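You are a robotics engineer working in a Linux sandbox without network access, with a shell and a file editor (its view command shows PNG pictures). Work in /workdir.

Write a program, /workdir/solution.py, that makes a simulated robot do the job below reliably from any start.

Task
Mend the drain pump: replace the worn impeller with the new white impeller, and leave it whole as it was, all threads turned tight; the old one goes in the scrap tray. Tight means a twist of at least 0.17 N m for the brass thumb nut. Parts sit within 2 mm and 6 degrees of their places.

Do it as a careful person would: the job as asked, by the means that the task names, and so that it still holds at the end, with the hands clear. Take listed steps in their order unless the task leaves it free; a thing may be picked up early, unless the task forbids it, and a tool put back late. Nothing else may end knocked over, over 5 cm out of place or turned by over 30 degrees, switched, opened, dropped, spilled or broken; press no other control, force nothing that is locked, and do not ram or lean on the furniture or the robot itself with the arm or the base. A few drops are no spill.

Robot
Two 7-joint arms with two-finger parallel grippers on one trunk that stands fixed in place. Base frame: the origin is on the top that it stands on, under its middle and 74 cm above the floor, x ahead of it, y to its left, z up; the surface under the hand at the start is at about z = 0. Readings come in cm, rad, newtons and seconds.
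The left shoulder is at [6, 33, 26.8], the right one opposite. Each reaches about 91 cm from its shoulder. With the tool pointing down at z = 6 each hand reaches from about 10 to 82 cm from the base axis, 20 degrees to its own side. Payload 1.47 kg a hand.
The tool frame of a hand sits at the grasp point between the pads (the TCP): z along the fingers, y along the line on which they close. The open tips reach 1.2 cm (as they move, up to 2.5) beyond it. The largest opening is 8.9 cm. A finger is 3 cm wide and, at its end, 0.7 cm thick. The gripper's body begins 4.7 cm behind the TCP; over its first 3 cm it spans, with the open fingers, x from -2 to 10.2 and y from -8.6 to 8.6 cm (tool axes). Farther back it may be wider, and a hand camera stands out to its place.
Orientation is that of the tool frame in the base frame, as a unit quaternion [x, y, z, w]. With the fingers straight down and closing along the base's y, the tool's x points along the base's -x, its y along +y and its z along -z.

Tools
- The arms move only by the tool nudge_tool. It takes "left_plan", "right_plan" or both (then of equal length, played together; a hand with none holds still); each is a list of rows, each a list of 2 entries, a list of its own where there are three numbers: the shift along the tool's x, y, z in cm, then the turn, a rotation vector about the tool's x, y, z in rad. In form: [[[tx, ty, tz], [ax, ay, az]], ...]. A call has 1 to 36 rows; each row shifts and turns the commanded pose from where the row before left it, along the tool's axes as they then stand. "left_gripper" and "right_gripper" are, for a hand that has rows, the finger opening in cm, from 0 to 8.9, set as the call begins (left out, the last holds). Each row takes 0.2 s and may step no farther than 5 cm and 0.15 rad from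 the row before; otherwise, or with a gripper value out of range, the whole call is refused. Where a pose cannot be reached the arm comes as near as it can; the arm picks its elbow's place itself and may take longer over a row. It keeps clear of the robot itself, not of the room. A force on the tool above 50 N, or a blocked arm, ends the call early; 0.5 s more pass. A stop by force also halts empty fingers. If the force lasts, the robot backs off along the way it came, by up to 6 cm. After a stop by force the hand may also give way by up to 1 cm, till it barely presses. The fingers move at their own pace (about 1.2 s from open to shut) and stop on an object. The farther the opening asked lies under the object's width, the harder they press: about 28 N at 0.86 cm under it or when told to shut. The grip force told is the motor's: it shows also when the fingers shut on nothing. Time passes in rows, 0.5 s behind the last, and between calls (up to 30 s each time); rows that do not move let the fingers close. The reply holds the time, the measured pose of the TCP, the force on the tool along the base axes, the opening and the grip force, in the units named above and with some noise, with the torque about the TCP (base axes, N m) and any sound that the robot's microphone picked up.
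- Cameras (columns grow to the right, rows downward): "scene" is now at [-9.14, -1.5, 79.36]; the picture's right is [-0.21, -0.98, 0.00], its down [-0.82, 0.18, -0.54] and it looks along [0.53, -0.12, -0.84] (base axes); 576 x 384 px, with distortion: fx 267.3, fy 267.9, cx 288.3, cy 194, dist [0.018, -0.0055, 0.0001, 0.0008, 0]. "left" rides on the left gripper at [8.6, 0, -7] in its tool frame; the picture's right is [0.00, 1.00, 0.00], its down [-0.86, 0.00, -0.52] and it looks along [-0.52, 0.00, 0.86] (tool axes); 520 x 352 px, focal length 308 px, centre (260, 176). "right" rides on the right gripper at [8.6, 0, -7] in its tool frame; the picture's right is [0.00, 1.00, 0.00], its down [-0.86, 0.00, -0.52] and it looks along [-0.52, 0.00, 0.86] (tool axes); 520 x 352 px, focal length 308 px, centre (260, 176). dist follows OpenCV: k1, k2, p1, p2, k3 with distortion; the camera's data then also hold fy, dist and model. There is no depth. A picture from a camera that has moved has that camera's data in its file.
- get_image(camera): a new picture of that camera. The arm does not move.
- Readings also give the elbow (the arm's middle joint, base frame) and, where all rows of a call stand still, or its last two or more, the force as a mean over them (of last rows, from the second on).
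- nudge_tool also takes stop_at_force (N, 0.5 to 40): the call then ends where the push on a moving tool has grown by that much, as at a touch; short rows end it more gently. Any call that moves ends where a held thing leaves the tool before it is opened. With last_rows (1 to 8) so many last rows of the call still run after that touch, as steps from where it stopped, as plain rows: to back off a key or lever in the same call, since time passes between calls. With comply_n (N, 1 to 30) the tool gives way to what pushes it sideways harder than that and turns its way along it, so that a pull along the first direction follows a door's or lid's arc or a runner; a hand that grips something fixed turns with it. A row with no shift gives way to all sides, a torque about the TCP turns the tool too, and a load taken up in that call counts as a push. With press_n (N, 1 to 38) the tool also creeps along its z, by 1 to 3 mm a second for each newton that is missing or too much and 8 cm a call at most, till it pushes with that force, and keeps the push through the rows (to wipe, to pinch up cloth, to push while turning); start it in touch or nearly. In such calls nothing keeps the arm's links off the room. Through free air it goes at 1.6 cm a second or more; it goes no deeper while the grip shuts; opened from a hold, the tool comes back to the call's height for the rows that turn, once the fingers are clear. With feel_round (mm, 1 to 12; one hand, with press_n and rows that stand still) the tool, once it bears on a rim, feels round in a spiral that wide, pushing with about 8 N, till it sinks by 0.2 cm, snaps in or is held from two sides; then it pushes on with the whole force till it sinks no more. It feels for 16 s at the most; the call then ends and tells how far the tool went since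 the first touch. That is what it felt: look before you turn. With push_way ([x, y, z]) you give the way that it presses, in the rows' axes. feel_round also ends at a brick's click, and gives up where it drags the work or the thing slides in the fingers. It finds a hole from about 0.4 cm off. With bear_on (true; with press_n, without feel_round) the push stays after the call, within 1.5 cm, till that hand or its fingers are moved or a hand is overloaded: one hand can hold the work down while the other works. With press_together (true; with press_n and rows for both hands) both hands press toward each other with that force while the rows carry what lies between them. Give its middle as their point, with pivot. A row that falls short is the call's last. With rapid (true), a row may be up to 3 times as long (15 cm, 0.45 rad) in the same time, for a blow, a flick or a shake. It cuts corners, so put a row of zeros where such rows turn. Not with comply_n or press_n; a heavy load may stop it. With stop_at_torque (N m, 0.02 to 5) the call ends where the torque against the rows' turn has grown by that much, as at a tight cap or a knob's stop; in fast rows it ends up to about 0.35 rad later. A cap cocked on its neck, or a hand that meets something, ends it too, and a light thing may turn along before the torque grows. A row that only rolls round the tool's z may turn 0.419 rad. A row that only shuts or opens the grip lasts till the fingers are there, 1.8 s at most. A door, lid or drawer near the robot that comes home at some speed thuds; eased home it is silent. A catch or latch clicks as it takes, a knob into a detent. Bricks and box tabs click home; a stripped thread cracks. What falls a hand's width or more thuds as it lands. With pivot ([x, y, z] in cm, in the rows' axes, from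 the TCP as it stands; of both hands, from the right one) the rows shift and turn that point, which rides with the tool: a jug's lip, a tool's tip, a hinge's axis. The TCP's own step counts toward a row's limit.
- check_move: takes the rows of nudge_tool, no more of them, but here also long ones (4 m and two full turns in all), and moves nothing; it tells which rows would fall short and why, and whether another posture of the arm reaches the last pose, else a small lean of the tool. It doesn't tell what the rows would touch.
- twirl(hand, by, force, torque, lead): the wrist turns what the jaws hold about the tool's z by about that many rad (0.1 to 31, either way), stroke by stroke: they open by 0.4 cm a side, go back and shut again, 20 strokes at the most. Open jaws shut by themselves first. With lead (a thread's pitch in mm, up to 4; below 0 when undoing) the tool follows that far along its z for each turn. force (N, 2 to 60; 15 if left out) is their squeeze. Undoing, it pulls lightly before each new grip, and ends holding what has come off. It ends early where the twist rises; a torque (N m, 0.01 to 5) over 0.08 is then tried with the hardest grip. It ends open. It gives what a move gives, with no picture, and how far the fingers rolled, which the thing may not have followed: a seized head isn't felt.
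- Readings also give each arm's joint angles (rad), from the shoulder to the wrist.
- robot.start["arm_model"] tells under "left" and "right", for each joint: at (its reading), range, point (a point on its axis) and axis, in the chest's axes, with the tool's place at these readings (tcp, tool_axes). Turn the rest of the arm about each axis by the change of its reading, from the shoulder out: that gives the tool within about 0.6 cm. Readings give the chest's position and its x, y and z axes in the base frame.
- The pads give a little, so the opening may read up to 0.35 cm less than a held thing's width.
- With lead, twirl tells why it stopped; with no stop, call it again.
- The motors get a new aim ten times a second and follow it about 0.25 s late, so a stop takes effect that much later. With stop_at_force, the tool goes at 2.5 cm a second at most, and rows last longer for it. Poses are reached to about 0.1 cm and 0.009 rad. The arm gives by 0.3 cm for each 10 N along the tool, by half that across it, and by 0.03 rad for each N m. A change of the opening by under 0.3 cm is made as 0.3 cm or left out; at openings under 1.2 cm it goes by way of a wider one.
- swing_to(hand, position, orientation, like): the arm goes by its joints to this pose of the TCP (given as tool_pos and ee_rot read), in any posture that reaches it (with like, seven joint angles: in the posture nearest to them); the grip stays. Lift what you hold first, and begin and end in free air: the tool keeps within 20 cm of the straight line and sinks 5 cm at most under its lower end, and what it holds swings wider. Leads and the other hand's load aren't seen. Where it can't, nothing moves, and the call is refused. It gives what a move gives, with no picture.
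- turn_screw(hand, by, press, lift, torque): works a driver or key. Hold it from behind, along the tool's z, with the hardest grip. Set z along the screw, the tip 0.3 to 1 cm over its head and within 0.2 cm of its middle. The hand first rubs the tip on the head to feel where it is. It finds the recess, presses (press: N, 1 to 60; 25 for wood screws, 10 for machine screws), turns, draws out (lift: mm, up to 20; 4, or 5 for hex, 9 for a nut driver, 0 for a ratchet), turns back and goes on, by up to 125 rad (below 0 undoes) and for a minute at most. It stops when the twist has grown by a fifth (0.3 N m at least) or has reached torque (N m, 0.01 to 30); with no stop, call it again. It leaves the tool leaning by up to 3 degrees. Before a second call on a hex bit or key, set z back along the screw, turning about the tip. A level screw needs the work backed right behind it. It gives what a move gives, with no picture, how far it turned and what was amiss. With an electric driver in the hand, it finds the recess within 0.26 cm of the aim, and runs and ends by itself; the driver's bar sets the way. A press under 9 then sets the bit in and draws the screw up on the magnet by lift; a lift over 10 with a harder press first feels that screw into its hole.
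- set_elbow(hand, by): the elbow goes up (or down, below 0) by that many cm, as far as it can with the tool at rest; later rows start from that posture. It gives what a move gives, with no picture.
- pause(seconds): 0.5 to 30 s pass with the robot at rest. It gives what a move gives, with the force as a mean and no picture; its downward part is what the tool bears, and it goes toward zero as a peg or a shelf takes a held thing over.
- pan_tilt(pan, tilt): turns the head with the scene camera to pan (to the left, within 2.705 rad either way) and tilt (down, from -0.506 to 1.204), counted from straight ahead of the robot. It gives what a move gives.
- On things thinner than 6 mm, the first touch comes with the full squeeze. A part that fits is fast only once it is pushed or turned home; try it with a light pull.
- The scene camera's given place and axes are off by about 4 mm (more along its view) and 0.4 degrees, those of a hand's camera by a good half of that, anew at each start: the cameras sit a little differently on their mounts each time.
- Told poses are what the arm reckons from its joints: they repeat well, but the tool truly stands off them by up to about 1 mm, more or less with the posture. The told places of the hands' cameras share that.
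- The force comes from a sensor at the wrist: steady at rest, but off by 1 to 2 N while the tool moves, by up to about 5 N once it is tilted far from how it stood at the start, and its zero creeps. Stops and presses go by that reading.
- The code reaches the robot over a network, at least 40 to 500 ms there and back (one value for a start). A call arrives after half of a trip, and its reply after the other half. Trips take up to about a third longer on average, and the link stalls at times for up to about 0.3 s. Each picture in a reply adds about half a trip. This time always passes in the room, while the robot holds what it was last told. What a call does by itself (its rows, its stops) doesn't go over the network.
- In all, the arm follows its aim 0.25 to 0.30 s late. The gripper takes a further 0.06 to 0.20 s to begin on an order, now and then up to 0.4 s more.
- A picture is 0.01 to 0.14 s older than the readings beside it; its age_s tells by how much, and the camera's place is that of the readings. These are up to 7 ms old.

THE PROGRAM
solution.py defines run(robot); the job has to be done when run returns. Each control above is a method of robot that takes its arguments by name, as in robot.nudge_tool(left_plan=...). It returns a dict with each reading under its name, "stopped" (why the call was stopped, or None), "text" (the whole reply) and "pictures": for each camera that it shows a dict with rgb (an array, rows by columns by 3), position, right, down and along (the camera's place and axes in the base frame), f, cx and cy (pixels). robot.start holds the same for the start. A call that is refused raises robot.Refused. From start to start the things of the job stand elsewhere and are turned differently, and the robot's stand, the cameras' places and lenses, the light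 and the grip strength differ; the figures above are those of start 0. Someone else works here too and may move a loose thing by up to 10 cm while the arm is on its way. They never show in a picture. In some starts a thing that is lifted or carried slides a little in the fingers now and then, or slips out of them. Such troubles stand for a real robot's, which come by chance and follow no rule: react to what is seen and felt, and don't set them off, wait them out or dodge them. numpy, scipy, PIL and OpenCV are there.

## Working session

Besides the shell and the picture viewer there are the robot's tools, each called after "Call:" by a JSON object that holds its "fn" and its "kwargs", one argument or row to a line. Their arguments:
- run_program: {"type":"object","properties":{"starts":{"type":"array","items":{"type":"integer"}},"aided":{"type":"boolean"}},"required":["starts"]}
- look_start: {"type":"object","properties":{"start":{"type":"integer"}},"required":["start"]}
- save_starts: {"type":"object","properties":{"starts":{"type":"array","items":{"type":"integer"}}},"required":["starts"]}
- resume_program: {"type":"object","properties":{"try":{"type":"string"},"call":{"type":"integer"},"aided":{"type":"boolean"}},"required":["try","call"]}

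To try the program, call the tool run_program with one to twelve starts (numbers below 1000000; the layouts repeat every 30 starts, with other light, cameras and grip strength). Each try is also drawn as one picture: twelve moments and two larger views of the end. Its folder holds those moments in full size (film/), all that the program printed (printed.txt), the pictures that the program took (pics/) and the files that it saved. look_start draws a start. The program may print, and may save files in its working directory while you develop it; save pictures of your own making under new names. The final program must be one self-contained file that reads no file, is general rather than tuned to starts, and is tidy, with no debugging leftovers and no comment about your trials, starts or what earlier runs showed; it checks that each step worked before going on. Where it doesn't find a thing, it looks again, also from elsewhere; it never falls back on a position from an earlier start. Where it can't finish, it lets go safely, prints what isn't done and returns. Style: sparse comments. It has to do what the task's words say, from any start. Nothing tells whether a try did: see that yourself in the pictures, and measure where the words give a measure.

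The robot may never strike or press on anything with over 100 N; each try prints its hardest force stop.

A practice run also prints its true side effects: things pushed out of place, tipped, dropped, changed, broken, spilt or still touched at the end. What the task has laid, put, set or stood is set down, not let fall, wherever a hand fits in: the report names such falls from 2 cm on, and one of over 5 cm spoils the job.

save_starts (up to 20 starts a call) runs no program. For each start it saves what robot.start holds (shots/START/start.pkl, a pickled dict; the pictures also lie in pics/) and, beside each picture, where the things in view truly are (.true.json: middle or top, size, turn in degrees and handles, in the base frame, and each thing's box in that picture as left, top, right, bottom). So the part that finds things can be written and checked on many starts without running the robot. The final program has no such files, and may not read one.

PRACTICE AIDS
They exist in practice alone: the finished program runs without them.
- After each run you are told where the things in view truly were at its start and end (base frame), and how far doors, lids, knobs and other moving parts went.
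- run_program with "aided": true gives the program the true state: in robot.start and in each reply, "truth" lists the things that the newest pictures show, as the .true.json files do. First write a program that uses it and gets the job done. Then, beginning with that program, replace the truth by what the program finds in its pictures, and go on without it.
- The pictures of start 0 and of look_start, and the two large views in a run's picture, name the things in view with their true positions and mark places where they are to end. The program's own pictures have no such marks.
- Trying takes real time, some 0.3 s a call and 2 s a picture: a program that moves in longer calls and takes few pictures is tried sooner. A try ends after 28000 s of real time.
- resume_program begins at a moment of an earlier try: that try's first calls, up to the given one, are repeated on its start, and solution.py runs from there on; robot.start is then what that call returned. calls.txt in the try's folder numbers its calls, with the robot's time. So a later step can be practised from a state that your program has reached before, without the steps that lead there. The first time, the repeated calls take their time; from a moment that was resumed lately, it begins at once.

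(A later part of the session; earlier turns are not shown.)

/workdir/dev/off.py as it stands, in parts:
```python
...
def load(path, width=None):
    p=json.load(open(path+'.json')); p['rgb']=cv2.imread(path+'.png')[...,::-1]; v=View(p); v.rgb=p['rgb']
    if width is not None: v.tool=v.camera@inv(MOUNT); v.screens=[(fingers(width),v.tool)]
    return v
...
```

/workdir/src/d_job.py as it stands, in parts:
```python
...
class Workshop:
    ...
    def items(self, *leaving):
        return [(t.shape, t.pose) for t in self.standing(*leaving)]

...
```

Call:
{"fn": "run_program", "kwargs": {
  "starts": [30,32,37,39,45,48,50,51,53,55,56,59],
  "aided": true
}}

```text
start 30: the program ran to its end; ended at 1121 s after 264 calls; force stops 0; side effects: none; picture: runs/028_start30/film.png
truly, at the start (base frame, cm): white impeller middle [52.2, 5.6, 1.2], turned 81.0 degrees; pump housing middle [35.3, -10.0, 9.4], turned -90.0 degrees; inlet lid middle [36.8, -10.0, 13.6], turned -90.0 degrees; brass thumb nut middle [36.8, -4.6, 13.5], turned -90.0 degrees; brass thumb nut middle [36.8, -15.4, 13.5], turned -90.0 degrees; scrap tray inside top [32.1, -39.8, 0.3], turned -91.0 degrees; leaflet middle [61.3, -22.8, 13.3], turned -95.0 degrees; scrap tray middle [32.1, -39.8, 1.4], turned -91.0 degrees
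truly, at the end (base frame, cm): white impeller middle [36.8, -10.0, 8.0], turned 91.0 degrees; pump housing middle [35.4, -10.0, 9.4], turned -90.0 degrees; inlet lid middle [36.9, -10.0, 13.6], turned -90.0 degrees; brass thumb nut middle [36.8, -4.6, 13.6], turned -62.0 degrees; brass thumb nut middle [36.8, -15.4, 13.6], turned -58.0 degrees; worn impeller middle [32.5, -39.5, 1.6], turned -135.0 degrees; scrap tray inside top [32.1, -39.8, 0.3], turned -91.0 degrees

cpu 17

start 32: the program ran to its end; ended at 1255 s after 281 calls; force stops 0; side effects: none; picture: runs/028_start32/film.png
truly, at the start (base frame, cm): white impeller middle [22.6, 33.6, 1.2], turned 84.0 degrees; pump housing middle [30.3, -10.0, 9.4], turned -90.0 degrees; inlet lid middle [31.8, -10.0, 13.6], turned -90.0 degrees; brass thumb nut middle [31.8, -4.6, 13.5], turned -90.0 degrees; brass thumb nut middle [31.8, -15.4, 13.5], turned -90.0 degrees; scrap tray inside top [26.3, -41.7, 0.3], turned -70.0 degrees; leaflet middle [53.0, -0.5, 13.3], turned -86.0 degrees
truly, at the end (base frame, cm): pump housing middle [30.4, -10.0, 9.4], turned -90.0 degrees; inlet lid middle [31.9, -10.0, 13.6], turned -90.0 degrees; brass thumb nut middle [31.8, -4.6, 13.6], turned 77.0 degrees; brass thumb nut middle [31.8, -15.4, 13.6], turned -106.0 degrees; worn impeller middle [26.5, -41.6, 1.6], turned -159.0 degrees; scrap tray inside top [26.3, -41.7, 0.3], turned -70.0 degrees; scrap tray middle [26.3, -41.7, 1.4], turned -70.0 degrees

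cpu 19

start 37: the program ran to its end; ended at 1446 s after 307 calls; force stops 0; side effects: none; picture: runs/028_start37/film.png
truly, at the start (base frame, cm): white impeller middle [41.1, -4.3, 1.2], turned -165.0 degrees; pump housing middle [30.3, -5.0, 9.4], turned -90.0 degrees; inlet lid middle [31.8, -5.0, 13.6], turned -90.0 degrees; brass thumb nut middle [31.8, 0.4, 13.5], turned -90.0 degrees; brass thumb nut middle [31.8, -10.4, 13.5], turned -90.0 degrees; scrap tray inside top [27.9, -26.9, 0.3], turned -76.0 degrees; leaflet middle [62.0, -18.7, 13.3], turned -94.0 degrees; scrap tray middle [27.9, -26.9, 1.4], turned -76.0 degrees
truly, at the end (base frame, cm): pump housing middle [30.3, -5.0, 9.4], turned -90.0 degrees; inlet lid middle [31.7, -5.0, 13.6], turned -90.0 degrees; brass thumb nut middle [31.8, 0.4, 13.6], turned -43.0 degrees; brass thumb nut middle [31.8, -10.4, 13.6], turned 17.0 degrees; worn impeller middle [28.4, -26.5, 1.6], turned -122.0 degrees; scrap tray inside top [27.9, -26.9, 0.3], turned -76.0 degrees
the first thumb nut slipped out of the fingers.
cpu 20

start 39: the program ran to its end; ended at 1228 s after 264 calls; force stops 0; side effects: none; picture: runs/028_start39/film.png
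truly, at the start (base frame, cm): white impeller middle [30.9, 15.8, 1.2], turned -106.0 degrees; pump housing middle [35.3, 0.0, 9.4], turned -90.0 degrees; inlet lid middle [36.8, 0.0, 13.6], turned -90.0 degrees; brass thumb nut middle [36.8, 5.4, 13.5], turned -90.0 degrees; brass thumb nut middle [36.8, -5.4, 13.5], turned -90.0 degrees; scrap tray inside top [30.0, -33.1, 0.3], turned -100.0 degrees; leaflet middle [56.4, 1.3, 13.3], turned -76.0 degrees; scrap tray middle [30.0, -33.1, 1.4], turned -100.0 degrees
truly, at the end (base frame, cm): white impeller middle [36.8, 0.0, 7.9], turned -89.0 degrees; pump housing middle [35.3, 0.0, 9.4], turned -89.0 degrees; inlet lid middle [36.8, 0.0, 13.6], turned -90.0 degrees; brass thumb nut middle [36.8, 5.4, 13.6], turned -154.0 degrees; brass thumb nut middle [36.8, -5.4, 13.6], turned -155.0 degrees; worn impeller middle [30.3, -33.1, 1.6], turned -146.0 degrees; scrap tray inside top [30.0, -33.1, 0.3], turned -100.0 degrees

cpu 17

start 45: the program ran to its end; ended at 1128 s after 288 calls; force stops 0; side effects: none; picture: runs/028_start45/film.png
truly, at the start (base frame, cm): white impeller middle [11.9, 14.3, 1.2], turned -126.0 degrees; pump housing middle [20.3, 0.0, 9.4], turned -90.0 degrees; inlet lid middle [21.8, 0.0, 13.6], turned -90.0 degrees; brass thumb nut middle [21.8, 5.4, 13.5], turned -90.0 degrees; brass thumb nut middle [21.8, -5.4, 13.5], turned -90.0 degrees; scrap tray inside top [32.4, -30.9, 0.3], turned -115.0 degrees; leaflet middle [45.7, 0.0, 13.3], turned -88.0 degrees; scrap tray middle [32.4, -30.9, 1.4], turned -115.0 degrees
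truly, at the end (base frame, cm): white impeller middle [21.8, 0.0, 7.9], turned -90.0 degrees; pump housing middle [20.4, 0.0, 9.4], turned -90.0 degrees; inlet lid middle [21.9, 0.0, 13.6], turned -90.0 degrees; brass thumb nut middle [21.8, 5.4, 13.6], turned 116.0 degrees; brass thumb nut middle [21.8, -5.4, 13.6], turned 108.0 degrees; worn impeller middle [33.0, -30.7, 1.6], turned -159.0 degrees; scrap tray inside top [32.4, -30.9, 0.3], turned -115.0 degrees
the white impeller has to be gripped anew.
cpu 20

start 48: the program ran to its end; ended at 220 s after 68 calls; force stops 0; side effects: none; picture: runs/028_start48/film.png
truly, at the start (base frame, cm): white impeller middle [21.6, 13.3, 1.2], turned 48.0 degrees; pump housing middle [30.3, 5.0, 9.4], turned -90.0 degrees; inlet lid middle [31.8, 5.0, 13.6], turned -90.0 degrees; brass thumb nut middle [31.8, 10.4, 13.5], turned -90.0 degrees; brass thumb nut middle [31.8, -0.4, 13.5], turned -90.0 degrees; scrap tray inside top [24.0, -23.7, 0.3], turned -80.0 degrees; leaflet middle [53.5, 14.1, 13.3], turned -99.0 degrees; scrap tray middle [24.0, -23.7, 1.4], turned -80.0 degrees
truly, at the end (base frame, cm): white impeller middle [21.6, 13.3, 1.2], turned 48.0 degrees; pump housing middle [30.3, 5.0, 9.4], turned -90.0 degrees; inlet lid middle [31.8, 5.0, 13.6], turned -90.0 degrees; brass thumb nut middle [31.8, 10.4, 13.5], turned -90.0 degrees; brass thumb nut middle [31.8, -0.4, 13.5], turned -90.0 degrees; scrap tray inside top [24.0, -23.7, 0.3], turned -80.0 degrees
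the right arm did not get to its goal.
the right arm did not get to its goal.
the right arm did not get to its goal.
the right arm did not get to its goal.
the right arm did not get to its goal.
the right arm did not get to its goal.
the right arm did not get to its goal.
Stopped: the right arm did not get to its goal. Not done: find the white impeller; take off the first thumb nut; take off the second thumb nut; take o
cpu 7

start 50: the program ran to its end; ended at 1230 s after 274 calls; force stops 0; side effects: none; picture: runs/028_start50/film.png
truly, at the start (base frame, cm): white impeller middle [35.1, 24.9, 1.2], turned 17.0 degrees; pump housing middle [30.3, -5.0, 9.4], turned -90.0 degrees; inlet lid middle [31.8, -5.0, 13.6], turned -90.0 degrees; brass thumb nut middle [31.8, 0.4, 13.5], turned -90.0 degrees; brass thumb nut middle [31.8, -10.4, 13.5], turned -90.0 degrees; scrap tray inside top [24.4, -43.3, 0.3], turned -77.0 degrees; leaflet middle [52.7, -11.3, 13.3], turned -94.0 degrees; scrap tray middle [24.4, -43.3, 1.4], turned -77.0 degrees
truly, at the end (base frame, cm): pump housing middle [30.4, -5.0, 9.4], turned -90.0 degrees; inlet lid middle [31.9, -4.9, 13.6], turned -90.0 degrees; brass thumb nut middle [31.8, 0.4, 13.6], turned 88.0 degrees; brass thumb nut middle [31.8, -10.4, 13.6], turned -83.0 degrees; worn impeller middle [24.8, -43.2, 1.6], turned -166.0 degrees; scrap tray inside top [24.4, -43.3, 0.3], turned -77.0 degrees; scrap tray middle [24.4, -43.3, 1.4], turned -77.0 degrees

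cpu 19

start 51: the program ran to its end; ended at 853 s after 302 calls; force stops 0; side effects: none; picture: runs/028_start51/film.png
truly, at the start (base frame, cm): white impeller middle [47.4, 29.8, 1.2], turned -45.0 degrees; pump housing middle [30.3, 5.0, 9.4], turned -90.0 degrees; inlet lid middle [31.8, 5.0, 13.6], turned -90.0 degrees; brass thumb nut middle [31.8, 10.4, 13.5], turned -90.0 degrees; brass thumb nut middle [31.8, -0.4, 13.5], turned -90.0 degrees; scrap tray inside top [22.2, -25.6, 0.3], turned -71.0 degrees; leaflet middle [54.2, -3.1, 13.3], turned -82.0 degrees
truly, at the end (base frame, cm): white impeller middle [47.4, 29.8, 1.2], turned -45.0 degrees; pump housing middle [35.6, -16.0, 2.6], turned 90.0 degrees; inlet lid middle [34.0, 23.9, 2.2], turned 0.0 degrees; brass thumb nut middle [20.0, -2.1, 0.8], turned 31.0 degrees; brass thumb nut middle [25.9, -10.0, 0.8], turned 102.0 degrees; worn impeller middle [16.0, 5.9, 1.2], turned 90.0 degrees; scrap tray inside top [22.2, -25.6, 0.3], turned -71.0 degrees
the worn impeller could not be brought to the tray.
the worn impeller could not be brought to the tray.
the worn impeller could not be brought to the tray.
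the worn impeller is not where it was.
the worn impeller could not be brought to the tray.
the worn impeller could not be brought to the tray.
the worn impeller could not be brought to the tray.
the worn impeller could not be brought to the tray.
Stopped: the worn impeller could not be brought to the tray. Not done: put the worn impeller in the scrap tray; fit the white impeller; fit the housin
cpu 31

start 53: the program ran to its end; ended at 1268 s after 311 calls; force stops 0; side effects: none; picture: runs/028_start53/film.png
truly, at the start (base frame, cm): white impeller middle [38.5, 22.7, 1.2], turned -29.0 degrees; pump housing middle [30.3, 10.0, 9.4], turned -90.0 degrees; inlet lid middle [31.8, 10.0, 13.6], turned -90.0 degrees; brass thumb nut middle [31.8, 15.4, 13.5], turned -90.0 degrees; brass thumb nut middle [31.8, 4.6, 13.5], turned -90.0 degrees; scrap tray inside top [35.4, -26.1, 0.3], turned -61.0 degrees; leaflet middle [59.7, 1.8, 13.3], turned -95.0 degrees; scrap tray middle [35.4, -26.1, 1.4], turned -61.0 degrees
truly, at the end (base frame, cm): white impeller middle [31.8, 10.0, 7.9], turned 0.0 degrees; pump housing middle [30.3, 10.0, 9.4], turned -90.0 degrees; inlet lid middle [31.9, 10.1, 13.6], turned -90.0 degrees; brass thumb nut middle [31.8, 15.4, 13.6], turned 115.0 degrees; brass thumb nut middle [31.8, 4.6, 13.6], turned -73.0 degrees; worn impeller middle [35.9, -26.2, 1.6], turned -151.0 degrees; scrap tray inside top [35.4, -26.1, 0.3], turned -61.0 degrees
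the lid does not go on.
cpu 20

start 55: the program ran to its end; ended at 1267 s after 306 calls; force stops 1, the hardest at 50 N; side effects: none; picture: runs/028_start55/film.png
truly, at the start (base frame, cm): white impeller middle [35.8, 24.2, 1.2], turned 99.0 degrees; pump housing middle [35.3, 10.0, 9.4], turned -90.0 degrees; inlet lid middle [36.8, 10.0, 13.6], turned -90.0 degrees; brass thumb nut middle [36.8, 15.4, 13.5], turned -90.0 degrees; brass thumb nut middle [36.8, 4.6, 13.5], turned -90.0 degrees; scrap tray inside top [33.1, -5.2, 0.3], turned -93.0 degrees; scrap tray middle [33.1, -5.2, 1.4], turned -93.0 degrees; leaflet middle [63.9, 9.1, 13.3], turned -99.0 degrees
truly, at the end (base frame, cm): pump housing middle [35.4, 10.0, 9.4], turned -90.0 degrees; inlet lid middle [36.9, 10.0, 13.6], turned -90.0 degrees; brass thumb nut middle [36.8, 15.4, 13.6], turned 53.0 degrees; brass thumb nut middle [36.8, 4.6, 13.6], turned -53.0 degrees; worn impeller middle [33.1, -5.5, 1.6], turned -91.0 degrees; scrap tray inside top [33.1, -5.2, 0.3], turned -93.0 degrees
the housing slipped out of the fingers.
cpu 24

start 56: the program ran to its end; ended at 1185 s after 261 calls; force stops 0; side effects: none; picture: runs/028_start56/film.png
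truly, at the start (base frame, cm): white impeller middle [37.5, 9.5, 1.2], turned 152.0 degrees; pump housing middle [35.3, -5.0, 9.4], turned -90.0 degrees; inlet lid middle [36.8, -5.0, 13.6], turned -90.0 degrees; brass thumb nut middle [36.8, 0.4, 13.5], turned -90.0 degrees; brass thumb nut middle [36.8, -10.4, 13.5], turned -90.0 degrees; scrap tray inside top [45.9, -31.0, 0.3], turned -101.0 degrees; scrap tray middle [45.9, -31.0, 1.4], turned -101.0 degrees; leaflet middle [61.5, 7.4, 13.3], turned -78.0 degrees
truly, at the end (base frame, cm): white impeller middle [36.8, -5.0, 8.0], turned -180.0 degrees; pump housing middle [35.4, -5.0, 9.4], turned -90.0 degrees; inlet lid middle [36.8, -5.0, 13.6], turned -90.0 degrees; brass thumb nut middle [36.8, 0.4, 13.6], turned -172.0 degrees; brass thumb nut middle [36.8, -10.4, 13.6], turned -142.0 degrees; worn impeller middle [46.4, -30.8, 1.6], turned -147.0 degrees; scrap tray inside top [45.9, -31.0, 0.3], turned -101.0 degrees

cpu 17

start 59: the program ran to its end; ended at 1195 s after 330 calls; force stops 0; side effects: none; picture: runs/028_start59/film.png
truly, at the start (base frame, cm): white impeller middle [21.0, 17.1, 1.2], turned 95.0 degrees; pump housing middle [35.3, 0.0, 9.4], turned -90.0 degrees; inlet lid middle [36.8, 0.0, 13.6], turned -90.0 degrees; brass thumb nut middle [36.8, 5.4, 13.5], turned -90.0 degrees; brass thumb nut middle [36.8, -5.4, 13.5], turned -90.0 degrees; scrap tray inside top [42.8, -38.8, 0.3], turned -50.0 degrees; leaflet middle [57.9, 10.8, 13.3], turned -95.0 degrees; scrap tray middle [42.8, -38.8, 1.4], turned -50.0 degrees
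truly, at the end (base frame, cm): pump housing middle [35.3, 0.0, 9.4], turned -90.0 degrees; inlet lid middle [36.8, 0.1, 13.6], turned -90.0 degrees; brass thumb nut middle [36.8, 5.4, 13.6], turned 153.0 degrees; brass thumb nut middle [36.8, -5.4, 13.6], turned -100.0 degrees; worn impeller middle [42.9, -38.4, 1.6], turned -140.0 degrees; scrap tray inside top [42.8, -38.8, 0.3], turned -50.0 degrees
the first thumb nut slipped out of the fingers.
the first thumb nut may not stand upright yet.
cpu 27
```

```bash
cd /workdir; grep -n -v refine runs/028_start48/trace.txt | sed -n 1,60p | cut -c1-260
```

```text
1:== survey  t0
2:#1 nudge l n17  t5 p[22.11, 63.98, 37.91] y2.20 l[0.0, 0.0] F[0.1, -0.1, 0.0] w8.89 g0.1 j7 -1.382 
3:#2 nudge r n20  t10 p[21.95, -63.99, 37.91] y4.08 l[0.0, 0.0] F[-0.1, 0.3, 0.2] w8.89 g0.0 j7 -1.553 
4:#3 pan_tilt {'pan': 0.0, 'tilt': 1.0}
5:#4 get_image {'camera': 'scene'}
6:== calibrate  t12
7:#5 nudge r n25 {'right_gripper': 7.0} t18 p[31.97, 4.46, 23.04] y0.36 l[-0.0, -0.0] F[0.0, 0.3, -0.3] w6.99 g0.1 j7 -2.529 
8:#6 get_image {'camera': 'right'}
9:#7 nudge r n12 {'right_gripper': 7.0} t22 p[32.21, 4.35, 22.95] y-1.14 l[0.0, -0.0] F[0.0, -0.1, 0.1] w6.99 g0.0 j7 -1.033 
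10:#8 get_image {'camera': 'right'}
11:#9 nudge r n12 {'right_gripper': 7.0} t26 p[32.19, 4.35, 23.05] y3.64 l[0.0, -0.0] F[-0.6, 0.2, -0.2] w6.99 g0.1 j7 0.464 
12:#10 get_image {'camera': 'right'}
13:#11 nudge r n12 {'right_gripper': 7.0} t30 p[32.15, 4.36, 23.01] y2.14 l[0.0, -0.0] F[-0.6, 0.0, 0.3] w6.99 g0.0 j7 1.962 
14:#12 get_image {'camera': 'right'}
15:     adjust 0.61 [-0.159, -0.32, -0.002, 0.011, -0.086, -0.027, -0.104, 0.001, -0.001, 0.001]
16:     adjust 0.58 [-0.159, -0.321, -0.002, 0.012, -0.088, -0.025, -0.101, 0.001, -0.0, 0.001]
17:     adjust 0.61 [-0.134, 0.122, -0.002, -0.001, -0.086, -0.028, -0.106, 0.001, -0.001, 0.001]
18:     adjust 0.58 [-0.135, 0.12, -0.002, -0.001, -0.089, -0.026, -0.101, 0.001, -0.0, 0.001]
19:== find white impeller t30
20:#13 nudge r n24  t38 p[22.05, -64.13, 38.08] y4.08 l[-0.0, 0.0] F[-0.5, 0.1, -0.3] w6.99 g0.2 j7 -1.04 
21:#14 pan_tilt {'pan': 0.0, 'tilt': 1.0}
22:#15 get_image {'camera': 'scene'}
23:   clues white impeller [[22.0, 12.5, 0.8], [3.5, -6.0, 0.8], [10.5, -0.5, 0.8]] [([21.6, 13.3, 1.2], 48.0, 0, [0.0, 2.3])] cpu 0.0
24:#16 nudge r n29 {'right_gripper': 7.0} t46 p[21.95, 12.43, 21.87] y0.63 l[0.0, -0.0] F[-0.3, -0.3, -0.4] w6.99 g0.0 j7 -1.941 
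25:#17 get_image {'camera': 'right'}
26:#18 nudge r n14 {'right_gripper': 7.0} t50 p[21.99, 12.37, 16.7] y-0.68 l[0.0, 0.0] F[-0.2, 0.1, -0.3] w6.99 g0.0 j7 -0.635 right hand out of reach, approached as far as the arm can: row 12 (row 12: joint 1 at its end (1 is at the shoulder); short by 0.7 cm
27:!! find: the right arm did not get to its goal [([21.6, 13.3, 1.2], 48.0, 0, [0.0, 2.3])]
28:Trying again: the right arm did not get to its goal.
29:#19 nudge r n7 {'stop_at_force': 15} t54 p[22.02, 12.36, 22.75] y-0.68 l[-0.0, 0.0] F[-0.1, -0.1, -0.3] w6.99 g0.0 j7 -0.684 
30:== find white impeller t54
31:#20 nudge r n27  t60 p[22.1, -64.02, 37.9] y4.09 l[0.0, 0.0] F[-0.5, 0.0, -0.1] w6.99 g0.0 j7 -0.892 
32:#21 pan_tilt {'pan': 0.0, 'tilt': 1.0}
33:#22 get_image {'camera': 'scene'}
34:   clues white impeller [[22.0, 12.5, 0.8], [3.5, -6.0, 0.8], [10.5, -1.0, 0.8]] [([21.6, 13.3, 1.2], 48.0, 0, [0.0, 2.3])] cpu 0.0
35:#23 nudge r n29 {'right_gripper': 7.0} t69 p[22.34, 12.53, 21.87] y0.63 l[0.0, 0.0] F[-0.2, 0.5, -0.1] w6.99 g0.0 j7 -1.909 
36:#24 get_image {'camera': 'right'}
37:#25 nudge r n14 {'right_gripper': 7.0} t73 p[22.14, 12.48, 16.7] y-0.68 l[-0.01, 0.0] F[-0.3, 0.0, 0.0] w6.99 g0.0 j7 -0.625 right hand out of reach, approached as far as the arm can: row 12 (row 12: joint 1 at its end (1 is at the shoulder); short by 0.8 c
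38:!! find: the right arm did not get to its goal [([21.6, 13.3, 1.2], 48.0, 0, [0.0, 2.3])]
39:Trying again: the right arm did not get to its goal.
40:#26 nudge r n7 {'stop_at_force': 15} t76 p[22.22, 12.44, 22.73] y-0.68 l[-0.01, 0.0] F[-0.8, 0.0, -0.1] w6.99 g0.0 j7 -0.675 
41:== find white impeller t76
42:#27 nudge r n27  t83 p[21.91, -63.96, 38.21] y4.08 l[-0.0, -0.0] F[-0.4, -0.2, 0.0] w6.99 g0.0 j7 -0.88 
43:#28 pan_tilt {'pan': 0.0, 'tilt': 1.0}
44:#29 get_image {'camera': 'scene'}
45:   clues white impeller [[22.0, 12.5, 0.8], [3.5, -6.0, 0.8], [10.5, -1.0, 0.8]] [([21.6, 13.3, 1.2], 48.0, 0, [0.0, 2.3])] cpu 0.0
46:#30 nudge r n29 {'right_gripper': 7.0} t92 p[21.98, 12.48, 21.88] y0.63 l[-0.0, -0.0] F[-0.8, 0.0, -0.1] w6.99 g0.0 j7 -1.911 
47:#31 get_image {'camera': 'right'}
48:#32 nudge r n14 {'right_gripper': 7.0} t95 p[22.15, 12.52, 17.04] y-0.65 l[-0.0, 0.0] F[-0.4, 0.3, 0.0] w6.99 g0.0 j7 -0.717 right hand out of reach, approached as far as the arm can: row 12 (row 12: joint 1 at its end (1 is at the shoulder); short by 1.1 c
49:!! find: the right arm did not get to its goal [([21.6, 13.3, 1.2], 48.0, 0, [0.0, 2.3])]
50:Trying again: the right arm did not get to its goal.
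51:#33 nudge r n7 {'stop_at_force': 15} t99 p[22.1, 12.46, 23.08] y-0.65 l[-0.0, 0.0] F[-0.6, -0.2, -0.3] w6.99 g0.1 j7 -0.764 
52:== find white impeller t99
53:#34 nudge r n27  t106 p[22.0, -64.03, 38.16] y4.08 l[-0.01, 0.0] F[-0.6, -0.2, -0.2] w6.99 g0.0 j7 -0.916 
54:#35 pan_tilt {'pan': 0.0, 'tilt': 1.0}
55:#36 get_image {'camera': 'scene'}
56:   clues white impeller [[22.0, 12.5, 0.8], [3.5, -6.0, 0.8], [10.5, -1.0, 0.8]] [([21.6, 13.3, 1.2], 48.0, 0, [0.0, 2.3])] cpu 0.0
57:#37 nudge r n29 {'right_gripper': 7.0} t115 p[21.85, 12.5, 21.85] y0.64 l[-0.0, 0.01] F[-0.2, -0.2, -0.3] w6.99 g0.0 j7 -1.918 
58:#38 get_image {'camera': 'right'}
59:#39 nudge r n14 {'right_gripper': 7.0} t119 p[22.06, 12.48, 16.71] y-0.69 l[-0.0, 0.0] F[-0.5, -0.2, -0.4] w6.99 g0.1 j7 -0.63 right hand out of reach, approached as far as the arm can: row 12 (row 12: joint 1 at its end (1 is at the shoulder); short by 0.7
60:!! find: the right arm did not get to its goal [([21.6, 13.3, 1.2], 48.0, 0, [0.0, 2.3])]
```

```bash
cd /workdir && grep -n -A22 '== scrap' runs/028_start51/trace.txt | head -50 | cut -c1-300
```

```text
270:== scrap worn impeller t603
271-== park worn impeller t603
272-#136 nudge r n11  t607 p[15.99, 6.04, 9.66] y4.71 l[0.0, 0.0] F[0.1, -0.2, -0.3] w4.2 g27.1 j7 -0.244 
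273-#137 get_image {'camera': 'right'}
274-     refine 0.64 [15.99, 5.99, 6.96] yaw -1.1 tilt 0.2 moved [0.02, -0.0, -0.0]
275-     refine 0.65 [15.99, 5.96, 6.93] yaw -0.9 tilt 0.2 moved [0.02, -0.03, -0.03]
276-     refine 0.35 [16.03, 5.89, 7.11] yaw 15.1 tilt 10.0 moved [0.07, -0.11, 0.15]
277-   held True [-0.06, 0.01, 2.7] [0.006, -0.006, 1.558] [15.99, 5.99, 6.96] yaw -1.1 tilt 0.2 [([15.9, 6.0, 8.2], -90.0, 0, [7.0, 9.3])]
278-== set_down worn impeller t607
279-#138 nudge r n3  t608 p[16.01, 6.09, 3.87] y4.70 l[0.01, 0.01] F[-0.1, -0.2, -0.1] w4.2 g27.4 j7 -0.578 
280-#139 get_image {'camera': 'right'}
281-     refine 0.59 [16.0, 6.05, 1.17] yaw -1.1 tilt 0.3 moved [0.01, -0.0, -0.0]
282-     refine 0.59 [16.0, 6.04, 1.15] yaw -1.1 tilt 0.2 moved [0.01, -0.01, -0.01]
283-     refine 0.22 [16.03, 5.96, 1.08] yaw -7.9 tilt 45.7 moved [0.03, -0.09, -0.16]
284-   held True [-0.06, 0.01, 2.7] [0.005, -0.006, 1.563] [16.0, 6.05, 1.17] yaw -1.1 tilt 0.3 [([16.0, 6.1, 2.4], -90.0, 0, [1.2, 3.5])]
285-#140 nudge r n10 {'stop_at_force': 4} t611 p[16.01, 6.1, 2.67] y4.69 l[0.01, 0.0] F[0.1, -0.3, 0.6] w4.2 g27.1 j7 -0.614 stopped in row 9 (right hand): the force on the tool changed by as much as was asked; the commanded pose now lies on the row's line, as far along as the tool got
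286-#141 nudge r n1 {'right_gripper': 5.4} t612 p[16.01, 6.1, 2.66] y4.69 l[0.01, 0.0] F[-0.3, -0.3, -0.3] w5.39 g0.2 j7 -0.614 
287-#142 nudge r n6 {'stop_at_force': 15} t615 p[15.98, 6.03, 8.63] y4.70 l[0.01, 0.0] F[0.1, -0.3, -0.2] w5.39 g0.1 j7 -0.297 
288-#143 get_image {'camera': 'right'}
289-     refine 0.65 [15.99, 6.08, -0.0] yaw -1.2 tilt 0.0 moved [-0.01, 0.03, -0.0]
290-   recognised worn impeller [15.99, 6.08, -0.0] yaw -1.2 tilt 0.0 [([16.0, 6.1, 1.2], -91.0, 0, [0.0, 2.3])]
291-   now [15.99, 6.08, -0.0] yaw -1.2 tilt 0.0 [([16.0, 6.1, 1.2], -91.0, 0, [0.0, 2.3])]
292-!! scrap: the worn impeller could not be brought to the tray [([16.0, 6.1, 1.2], -91.0, 0, [0.0, 2.3])]
--
313:== scrap worn impeller t627
314-== park worn impeller t627
315-#155 nudge r n1  t630 p[15.98, 6.02, 9.62] y4.70 l[0.0, 0.0] F[0.0, -0.1, -0.1] w4.2 g28.2 j7 -0.22 
316-#156 get_image {'camera': 'right'}
317-     refine 0.64 [15.99, 5.96, 6.96] yaw -1.4 tilt 0.0 moved [0.0, -0.01, -0.0]
318-     refine 0.66 [15.99, 5.91, 6.91] yaw -1.4 tilt 0.1 moved [0.0, -0.06, -0.06]
319-     refine 0.37 [15.99, 5.91, 6.98] yaw 11.5 tilt 3.1 moved [0.01, -0.07, 0.01]
320-   held True [-0.07, 0.01, 2.66] [-0.002, -0.003, 1.563] [15.99, 5.96, 6.96] yaw -1.4 tilt 0.0 [([16.0, 6.0, 8.1], -91.0, 0, [7.0, 9.3])]
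321-== set_down worn impeller t630
322-#157 nudge r n3  t631 p[15.96, 6.07, 3.82] y4.70 l[0.0, 0.0] F[0.3, 0.1, 0.3] w4.2 g27.2 j7 -0.581 
323-#158 get_image {'camera': 'right'}
324-     refine 0.61 [15.97, 6.01, 1.16] yaw -1.4 tilt 0.0 moved [0.0, 0.0, -0.0]
325-     refine 0.60 [15.97, 5.99, 1.14] yaw -1.4 tilt 0.1 moved [0.0, -0.02, -0.03]
326-     refine 0.30 [16.03, 6.06, 1.49] yaw -7.4 tilt 5.4 moved [0.06, -0.25, -0.02]
327-   held True [-0.07, 0.01, 2.66] [-0.002, -0.003, 1.563] [15.97, 6.01, 1.16] yaw -1.4 tilt 0.0 [([16.0, 6.0, 2.3], -91.0, 0, [1.2, 3.5])]
328-#159 nudge r n10 {'stop_at_force': 4} t633 p[15.97, 6.13, 2.62] y4.70 l[0.0, 0.0] F[0.0, -0.2, 0.2] w4.2 g27.5 j7 -0.625 stopped in row 9 (right hand): the force on the tool changed by as much as was asked; the commanded pose now lies on the row's line, as far along as the tool got
329-#160 nudge r n1 {'right_gripper': 5.4} t635 p[15.96, 6.02, 2.63] y4.70 l[0.0, 0.0] F[-0.2, -0.2, 0.0] w5.39 g0.1 j7 -0.625 
330-#161 nudge r n6 {'stop_at_force': 15} t638 p[15.96, 6.04, 8.67] y4.70 l[0.0, 0.01] F[0.4, -0.3, -0.2] w5.39 g0.0 j7 -0.297 
331-#162 get_image {'camera': 'right'}
332-     refine 0.66 [15.98, 5.99, -0.0] yaw -1.1 tilt 0.0 moved [-0.0, -0.09, -0.0]
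333-   recognised worn impeller [15.98, 5.99, -0.0] yaw -1.1 tilt 0.0 [([16.0, 6.0, 1.2], -91.0, 0, [0.0, 2.3])]
334-   now [15.98, 5.99, -0.0] yaw -1.1 tilt 0.0 [([16.0, 6.0, 1.2], -91.0, 0, [0.0, 2.3])]
335-!! scrap: the worn impeller could not be brought to the tray [([16.0, 6.0, 1.2], -91.0, 0, [0.0, 2.3])]
--
356:== scrap worn impeller t650
357-== park worn impeller t650
```

```bash
cd /workdir && python -c "
import pickle
s=pickle.load(open('shots/2/start.pkl','rb'))
for h in ('left','right'):
    print(h, s[h+'_joint angles'])
    m=s['arm_model'][h]
    print({k:v for k,v in m.items() if k!='joints'})
    for j in m.get('joints',[]): print(j)
"; grep -h 'out of reach\|check_move' runs/02[2-8]*/trace.txt | cut -c1-330 | sort -u -k4 | head -20; grep -n -B12 -A12 'gripped anew' runs/028_start45/trace.txt | head -40 | cut -c1-260
```

```text
left [0.625, -0.145, 0.084, 1.955, 0.012, 1.333, -2.435]
{'at': [0.62553, -0.14573, 0.08378, 1.9539, 0.01222, 1.33378, -2.43508], 'range': [[-3.05433, 3.05433], [-2.02458, 2.05949], [-3.05433, 3.05433], [-0.05236, 3.15905], [-3.05433, 3.05433], [-1.65806, 3.10669], [-3.05433, 3.05433]], 'point': [[6.0, 33.0, 0.0], [6.0, 33.0, 0.0], [2.55, 35.49, 28.99], [6.49, 32.1, 29.75], [33.16, 9.27, 29.21], [33.16, 9.27, 29.21], [38.94, 4.35, 19.5]], 'axis': [[0.0, 0.0, -1.0], [0.5855, 0.8107, 0.0], [0.1177, -0.085, -0.9894], [0.6506, 0.7594, 0.0121], [-0.7399, 0.6301, 0.2357], [0.6484, 0.7613, 0.0003], [0.0005, -0.0008, 1.0]], 'slides': [False, False, False, False, False, False, False], 'tcp': [38.93, 4.36, 4.52], 'tool_axes': [[-1.0, -0.001, 0.0005], [-0.001, 1.0, 0.0008], [-0.0005, 0.0008, -1.0]]}
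right [1.319, -0.822, -0.674, 2.065, -0.485, 1.756, -2.416]
{'at': [1.31947, -0.82222, -0.67387, 2.0642, -0.48485, 1.7551, -2.41571], 'range': [[-3.05433, 3.05433], [-2.02458, 2.05949], [-3.05433, 3.05433], [-0.05236, 3.15905], [-3.05433, 3.05433], [-1.65806, 3.10669], [-3.05433, 3.05433]], 'point': [[6.0, -33.0, 0.0], [6.0, -33.0, 0.0], [0.66, -53.79, 19.95], [4.53, -51.9, 22.95], [31.17, -33.05, 35.93], [31.17, -33.05, 35.93], [36.85, -28.03, 26.22]], 'axis': [[0.0, 0.0, 1.0], [-0.9686, 0.2486, 0.0], [-0.1821, -0.7096, 0.6806], [-0.6513, 0.6057, 0.4572], [0.7351, 0.6531, 0.1819], [-0.664, 0.7477, -0.0012], [-0.0002, -0.0018, -1.0]], 'slides': [False, False, False, False, False, False, False], 'tcp': [36.84, -28.05, 11.24], 'tool_axes': [[-1.0, -0.0003, 0.0002], [-0.0003, 1.0, -0.0018], [-0.0002, -0.0018, -1.0]]}
#81 check_move left left hand would fall short: row 15, 16, 17, 18, 19, 20, 21, 22, 23, 24, 25, 26, 27, 28 (row 15: the arm is stretched; short by 0.7 cm and 0.035 rad; no clear posture reaches the last pose from here; it does with the tool turned by [-0.157, -0.209, 0.0] rad about the base axes)
#16 check_move left left hand would fall short: row 15, 16, 17, 18, 19, 20, 21, 22, 23, 24, 25, 26, 27, 28 (row 15: the arm is stretched; short by 1.7 cm and 0.087 rad; no clear posture reaches the last pose from here; it does with the tool turned by [0.087, -0.524, 0.0] rad about the base axes)
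#77 check_move left left hand would fall short: row 15, 16, 17, 18, 19, 20, 21, 22, 23, 24, 25, 26, 27, 28 (row 15: the arm is stretched; short by 1.8 cm and 0.087 rad; no clear posture reaches the last pose from here; it does with the tool turned by [0.07, -0.524, 0.0] rad about the base axes)
#18 check_move left left hand would fall short: row 15, 16, 17, 18, 19, 20, 21, 22, 23, 24, 25, 26, 27, 28 (row 15: the arm is stretched; short by 1.8 cm and 0.087 rad; no clear posture reaches the last pose from here; it does with the tool turned by [0.087, -0.524, 0.0] rad about the base axes)
#28 check_move left left hand would fall short: row 15, 16, 17, 18, 19, 20, 21, 22, 23, 24, 25, 26, 27, 28 (row 15: the arm is stretched; short by 2.1 cm and 0.105 rad; no clear posture reaches the last pose from here; it does with the tool turned by [0.087, -0.524, 0.0] rad about the base axes)
#30 check_move left left hand would fall short: row 15, 16, 17, 18, 19, 20, 21, 22, 23, 24, 25, 26, 27, 28 (row 15: the arm is stretched; short by 2.3 cm and 0.105 rad; no clear posture reaches the last pose from here; it does with the tool turned by [0.087, -0.524, 0.0] rad about the base axes)
#120 check_move left left hand would fall short: row 16, 17, 18, 19, 20, 21, 22, 23, 24, 25, 26, 27, 28 (row 16: the arm is stretched; short by 2.9 cm and 0.07 rad; no clear posture reaches the last pose from here; it does with the tool turned by [-0.262, -0.454, 0.0] rad about the base axes)
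#122 check_move left left hand would fall short: row 16, 17, 18, 19, 20, 21, 22, 23, 24, 25, 26, 27, 28 (row 16: the arm is stretched; short by 3.0 cm and 0.07 rad; no clear posture reaches the last pose from here; it does with the tool turned by [-0.262, -0.454, 0.0] rad about the base axes)
#95 check_move left left hand would fall short: row 16, 17, 18, 19, 20, 21, 22, 23, 24, 25, 26, 27, 28, 29 (row 16: the arm is stretched; short by 1.1 cm and 0.052 rad; no clear posture reaches the last pose from here; it does with the tool turned by [-0.14, -0.227, 0.0] rad about the base axes)
#55 check_move left left hand would fall short: row 16, 17, 18, 19, 20, 21, 22, 23, 24, 25, 26, 27, 28, 29 (row 16: the arm is stretched; short by 2.4 cm and 0.122 rad; no clear posture reaches the last pose from here; it does with the tool turned by [0.087, -0.524, 0.0] rad about the base axes)
#91 check_move left left hand would fall short: row 16, 17, 18, 19, 20, 21, 22, 23, 24, 25, 26, 27, 28, 29 (row 16: the arm is stretched; short by 2.4 cm and 0.122 rad; no clear posture reaches the last pose from here; it does with the tool turned by [0.122, -0.506, 0.0] rad about the base axes)
#52 check_move left left hand would fall short: row 16, 17, 18, 19, 20, 21, 22, 23, 24, 25, 26, 27, 28, 29 (row 16: the arm is stretched; short by 2.5 cm and 0.122 rad; no clear posture reaches the last pose from here; it does with the tool turned by [0.087, -0.524, 0.0] rad about the base axes)
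#64 check_move left left hand would fall short: row 16, 17, 18, 19, 20, 21, 22, 23, 24, 25, 26, 27, 28, 29 (row 16: the arm is stretched; short by 2.5 cm and 0.122 rad; no clear posture reaches the last pose from here; it does with the tool turned by [0.105, -0.506, 0.0] rad about the base axes)
#42 check_move left left hand would fall short: row 16, 17, 18, 19, 20, 21, 22, 23, 24, 25, 26, 27, 28, 29 (row 16: the arm is stretched; short by 2.5 cm and 0.122 rad; no clear posture reaches the last pose from here; it does with the tool turned by [0.14, -0.506, 0.0] rad about the base axes)
#107 check_move left left hand would fall short: row 16, 17, 18, 19, 20, 21, 22, 23, 24, 25, 26, 27, 28, 29 (row 16: the arm is stretched; short by 2.6 cm and 0.122 rad; no clear posture reaches the last pose from here; it does with the tool turned by [0.105, -0.506, 0.0] rad about the base axes)
#40 check_move left left hand would fall short: row 16, 17, 18, 19, 20, 21, 22, 23, 24, 25, 26, 27, 28, 29 (row 16: the arm is stretched; short by 2.6 cm and 0.122 rad; no clear posture reaches the last pose from here; it does with the tool turned by [0.14, -0.506, 0.0] rad about the base axes)
#126 check_move left left hand would fall short: row 18, 19, 20, 21, 22, 23, 24, 25, 26 (row 18: the arm is stretched; short by 1.3 cm and 0.07 rad; another posture of the arm reaches the last pose)
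#96 check_move left left hand would fall short: row 18, 19, 20, 21, 22, 23, 24, 25, 26, 27, 28, 29, 30 (row 18: the arm is stretched; short by 0.6 cm and 0.052 rad; no clear posture reaches the last pose from here; it does with the tool turned by [0.122, -0.506, 0.052] rad about the base axes)
#80 check_move left left hand would fall short: row 20, 21, 22, 23, 24, 25, 26, 27, 28, 29, 30 (row 20: the arm is stretched; short by 0.6 cm and 0.035 rad; no clear posture reaches the last pose from here; it does with the tool turned by [0.07, -0.524, 0.0] rad about the base axes)
#27 check_move left left hand would fall short: row 20, 21, 22, 23, 24, 25, 26, 27, 28, 29, 30 (row 20: the arm is stretched; short by 0.6 cm and 0.052 rad; no clear posture reaches the last pose from here; it does with the tool turned by [0.087, -0.524, 0.0] rad about the base axes)
305-#146 get_image {'camera': 'right'}
306-     refine 0.66 [20.08, 18.01, 1.21] yaw 53.0 tilt 0.4 moved [-0.0, 0.0, -0.0]
307-     refine 0.67 [20.14, 17.98, 1.12] yaw 53.0 tilt 0.8 moved [0.05, -0.03, -0.09]
308-     refine 0.67 [20.14, 17.98, 1.11] yaw 53.0 tilt 0.8 moved [0.05, -0.03, -0.09]
309-   held True [-0.92, 0.01, 2.74] [-0.244, -0.238, 1.555] [20.08, 18.01, 1.21] yaw 53.0 tilt 0.4 [([20.0, 18.0, 2.4], -127.0, 0, [1.2, 3.5])]
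310-#147 nudge r n10 {'stop_at_force': 4} t601 p[20.07, 18.03, 2.91] y-0.64 l[-0.01, 0.3] F[-0.1, -0.9, 0.4] w4.19 g27.6 j7 -2.105 stopped in row 9 (right hand): the force on the tool changed by as much as was asked; the commanded pose now lies on the row's li
311-#148 nudge r n1 {'right_gripper': 5.390000000000001} t602 p[19.96, 18.02, 2.89] y-0.64 l[-0.01, 0.3] F[-0.1, -0.6, -0.5] w5.39 g0.1 j7 -2.103 
312-#149 nudge r n7 {'stop_at_force': 15} t605 p[21.36, 16.84, 8.65] y-0.64 l[-0.01, 0.3] F[-0.2, -0.7, -0.2] w5.39 g0.1 j7 -2.049 
313-#150 get_image {'camera': 'right'}
314-     refine 0.85 [20.03, 18.02, -0.0] yaw 53.1 tilt 0.0 moved [-0.12, -0.0, -0.0]
315-   recognised white impeller [20.03, 18.02, -0.0] yaw 53.1 tilt 0.0 [([20.0, 18.0, 1.2], -127.0, 0, [0.0, 2.3])]
316-   now [20.03, 18.02, -0.0] yaw 53.1 tilt 0.0 [([20.0, 18.0, 1.2], -127.0, 0, [0.0, 2.3])]
317:!! fit: the white impeller has to be gripped anew [([20.0, 18.0, 1.2], -127.0, 0, [0.0, 2.3])]
318:Trying again: the white impeller has to be gripped anew.
319-#151 nudge r n7 {'stop_at_force': 15} t608 p[22.88, 15.74, 14.36] y-0.64 l[-0.01, 0.3] F[0.2, -0.8, -0.1] w5.39 g0.0 j7 -1.988 
320-== fetch white impeller t608
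321-#152 nudge r n31  t615 p[22.3, -64.08, 38.13] y4.09 l[0.01, -0.0] F[0.1, -0.5, 0.0] w5.39 g0.1 j7 -2.232 
322-== calibrate  t615
323-#153 nudge l n24 {'left_gripper': 7.0} t621 p[21.8, -0.04, 22.98] y-0.53 l[0.0, -0.0] F[0.6, -0.1, 0.7] w7.01 g0.1 j7 -2.539 
324-#154 get_image {'camera': 'left'}
325-#155 nudge l n12 {'left_gripper': 7.0} t624 p[21.84, -0.0, 22.93] y0.98 l[-0.0, -0.0] F[0.6, 0.0, 0.8] w7.01 g0.0 j7 -1.105 
326-#156 get_image {'camera': 'left'}
327-#157 nudge l n12 {'left_gripper': 7.0} t627 p[21.85, -0.02, 23.02] y2.48 l[0.0, 0.0] F[0.1, 0.1, 0.5] w7.01 g0.0 j7 0.325 
328-#158 get_image {'camera': 'left'}
329-#159 nudge l n12 {'left_gripper': 7.0} t630 p[21.87, 0.01, 22.96] y3.98 l[0.0, -0.0] F[0.4, -0.2, 0.6] w7.01 g0.1 j7 1.726 
330-#160 get_image {'camera': 'left'}
```

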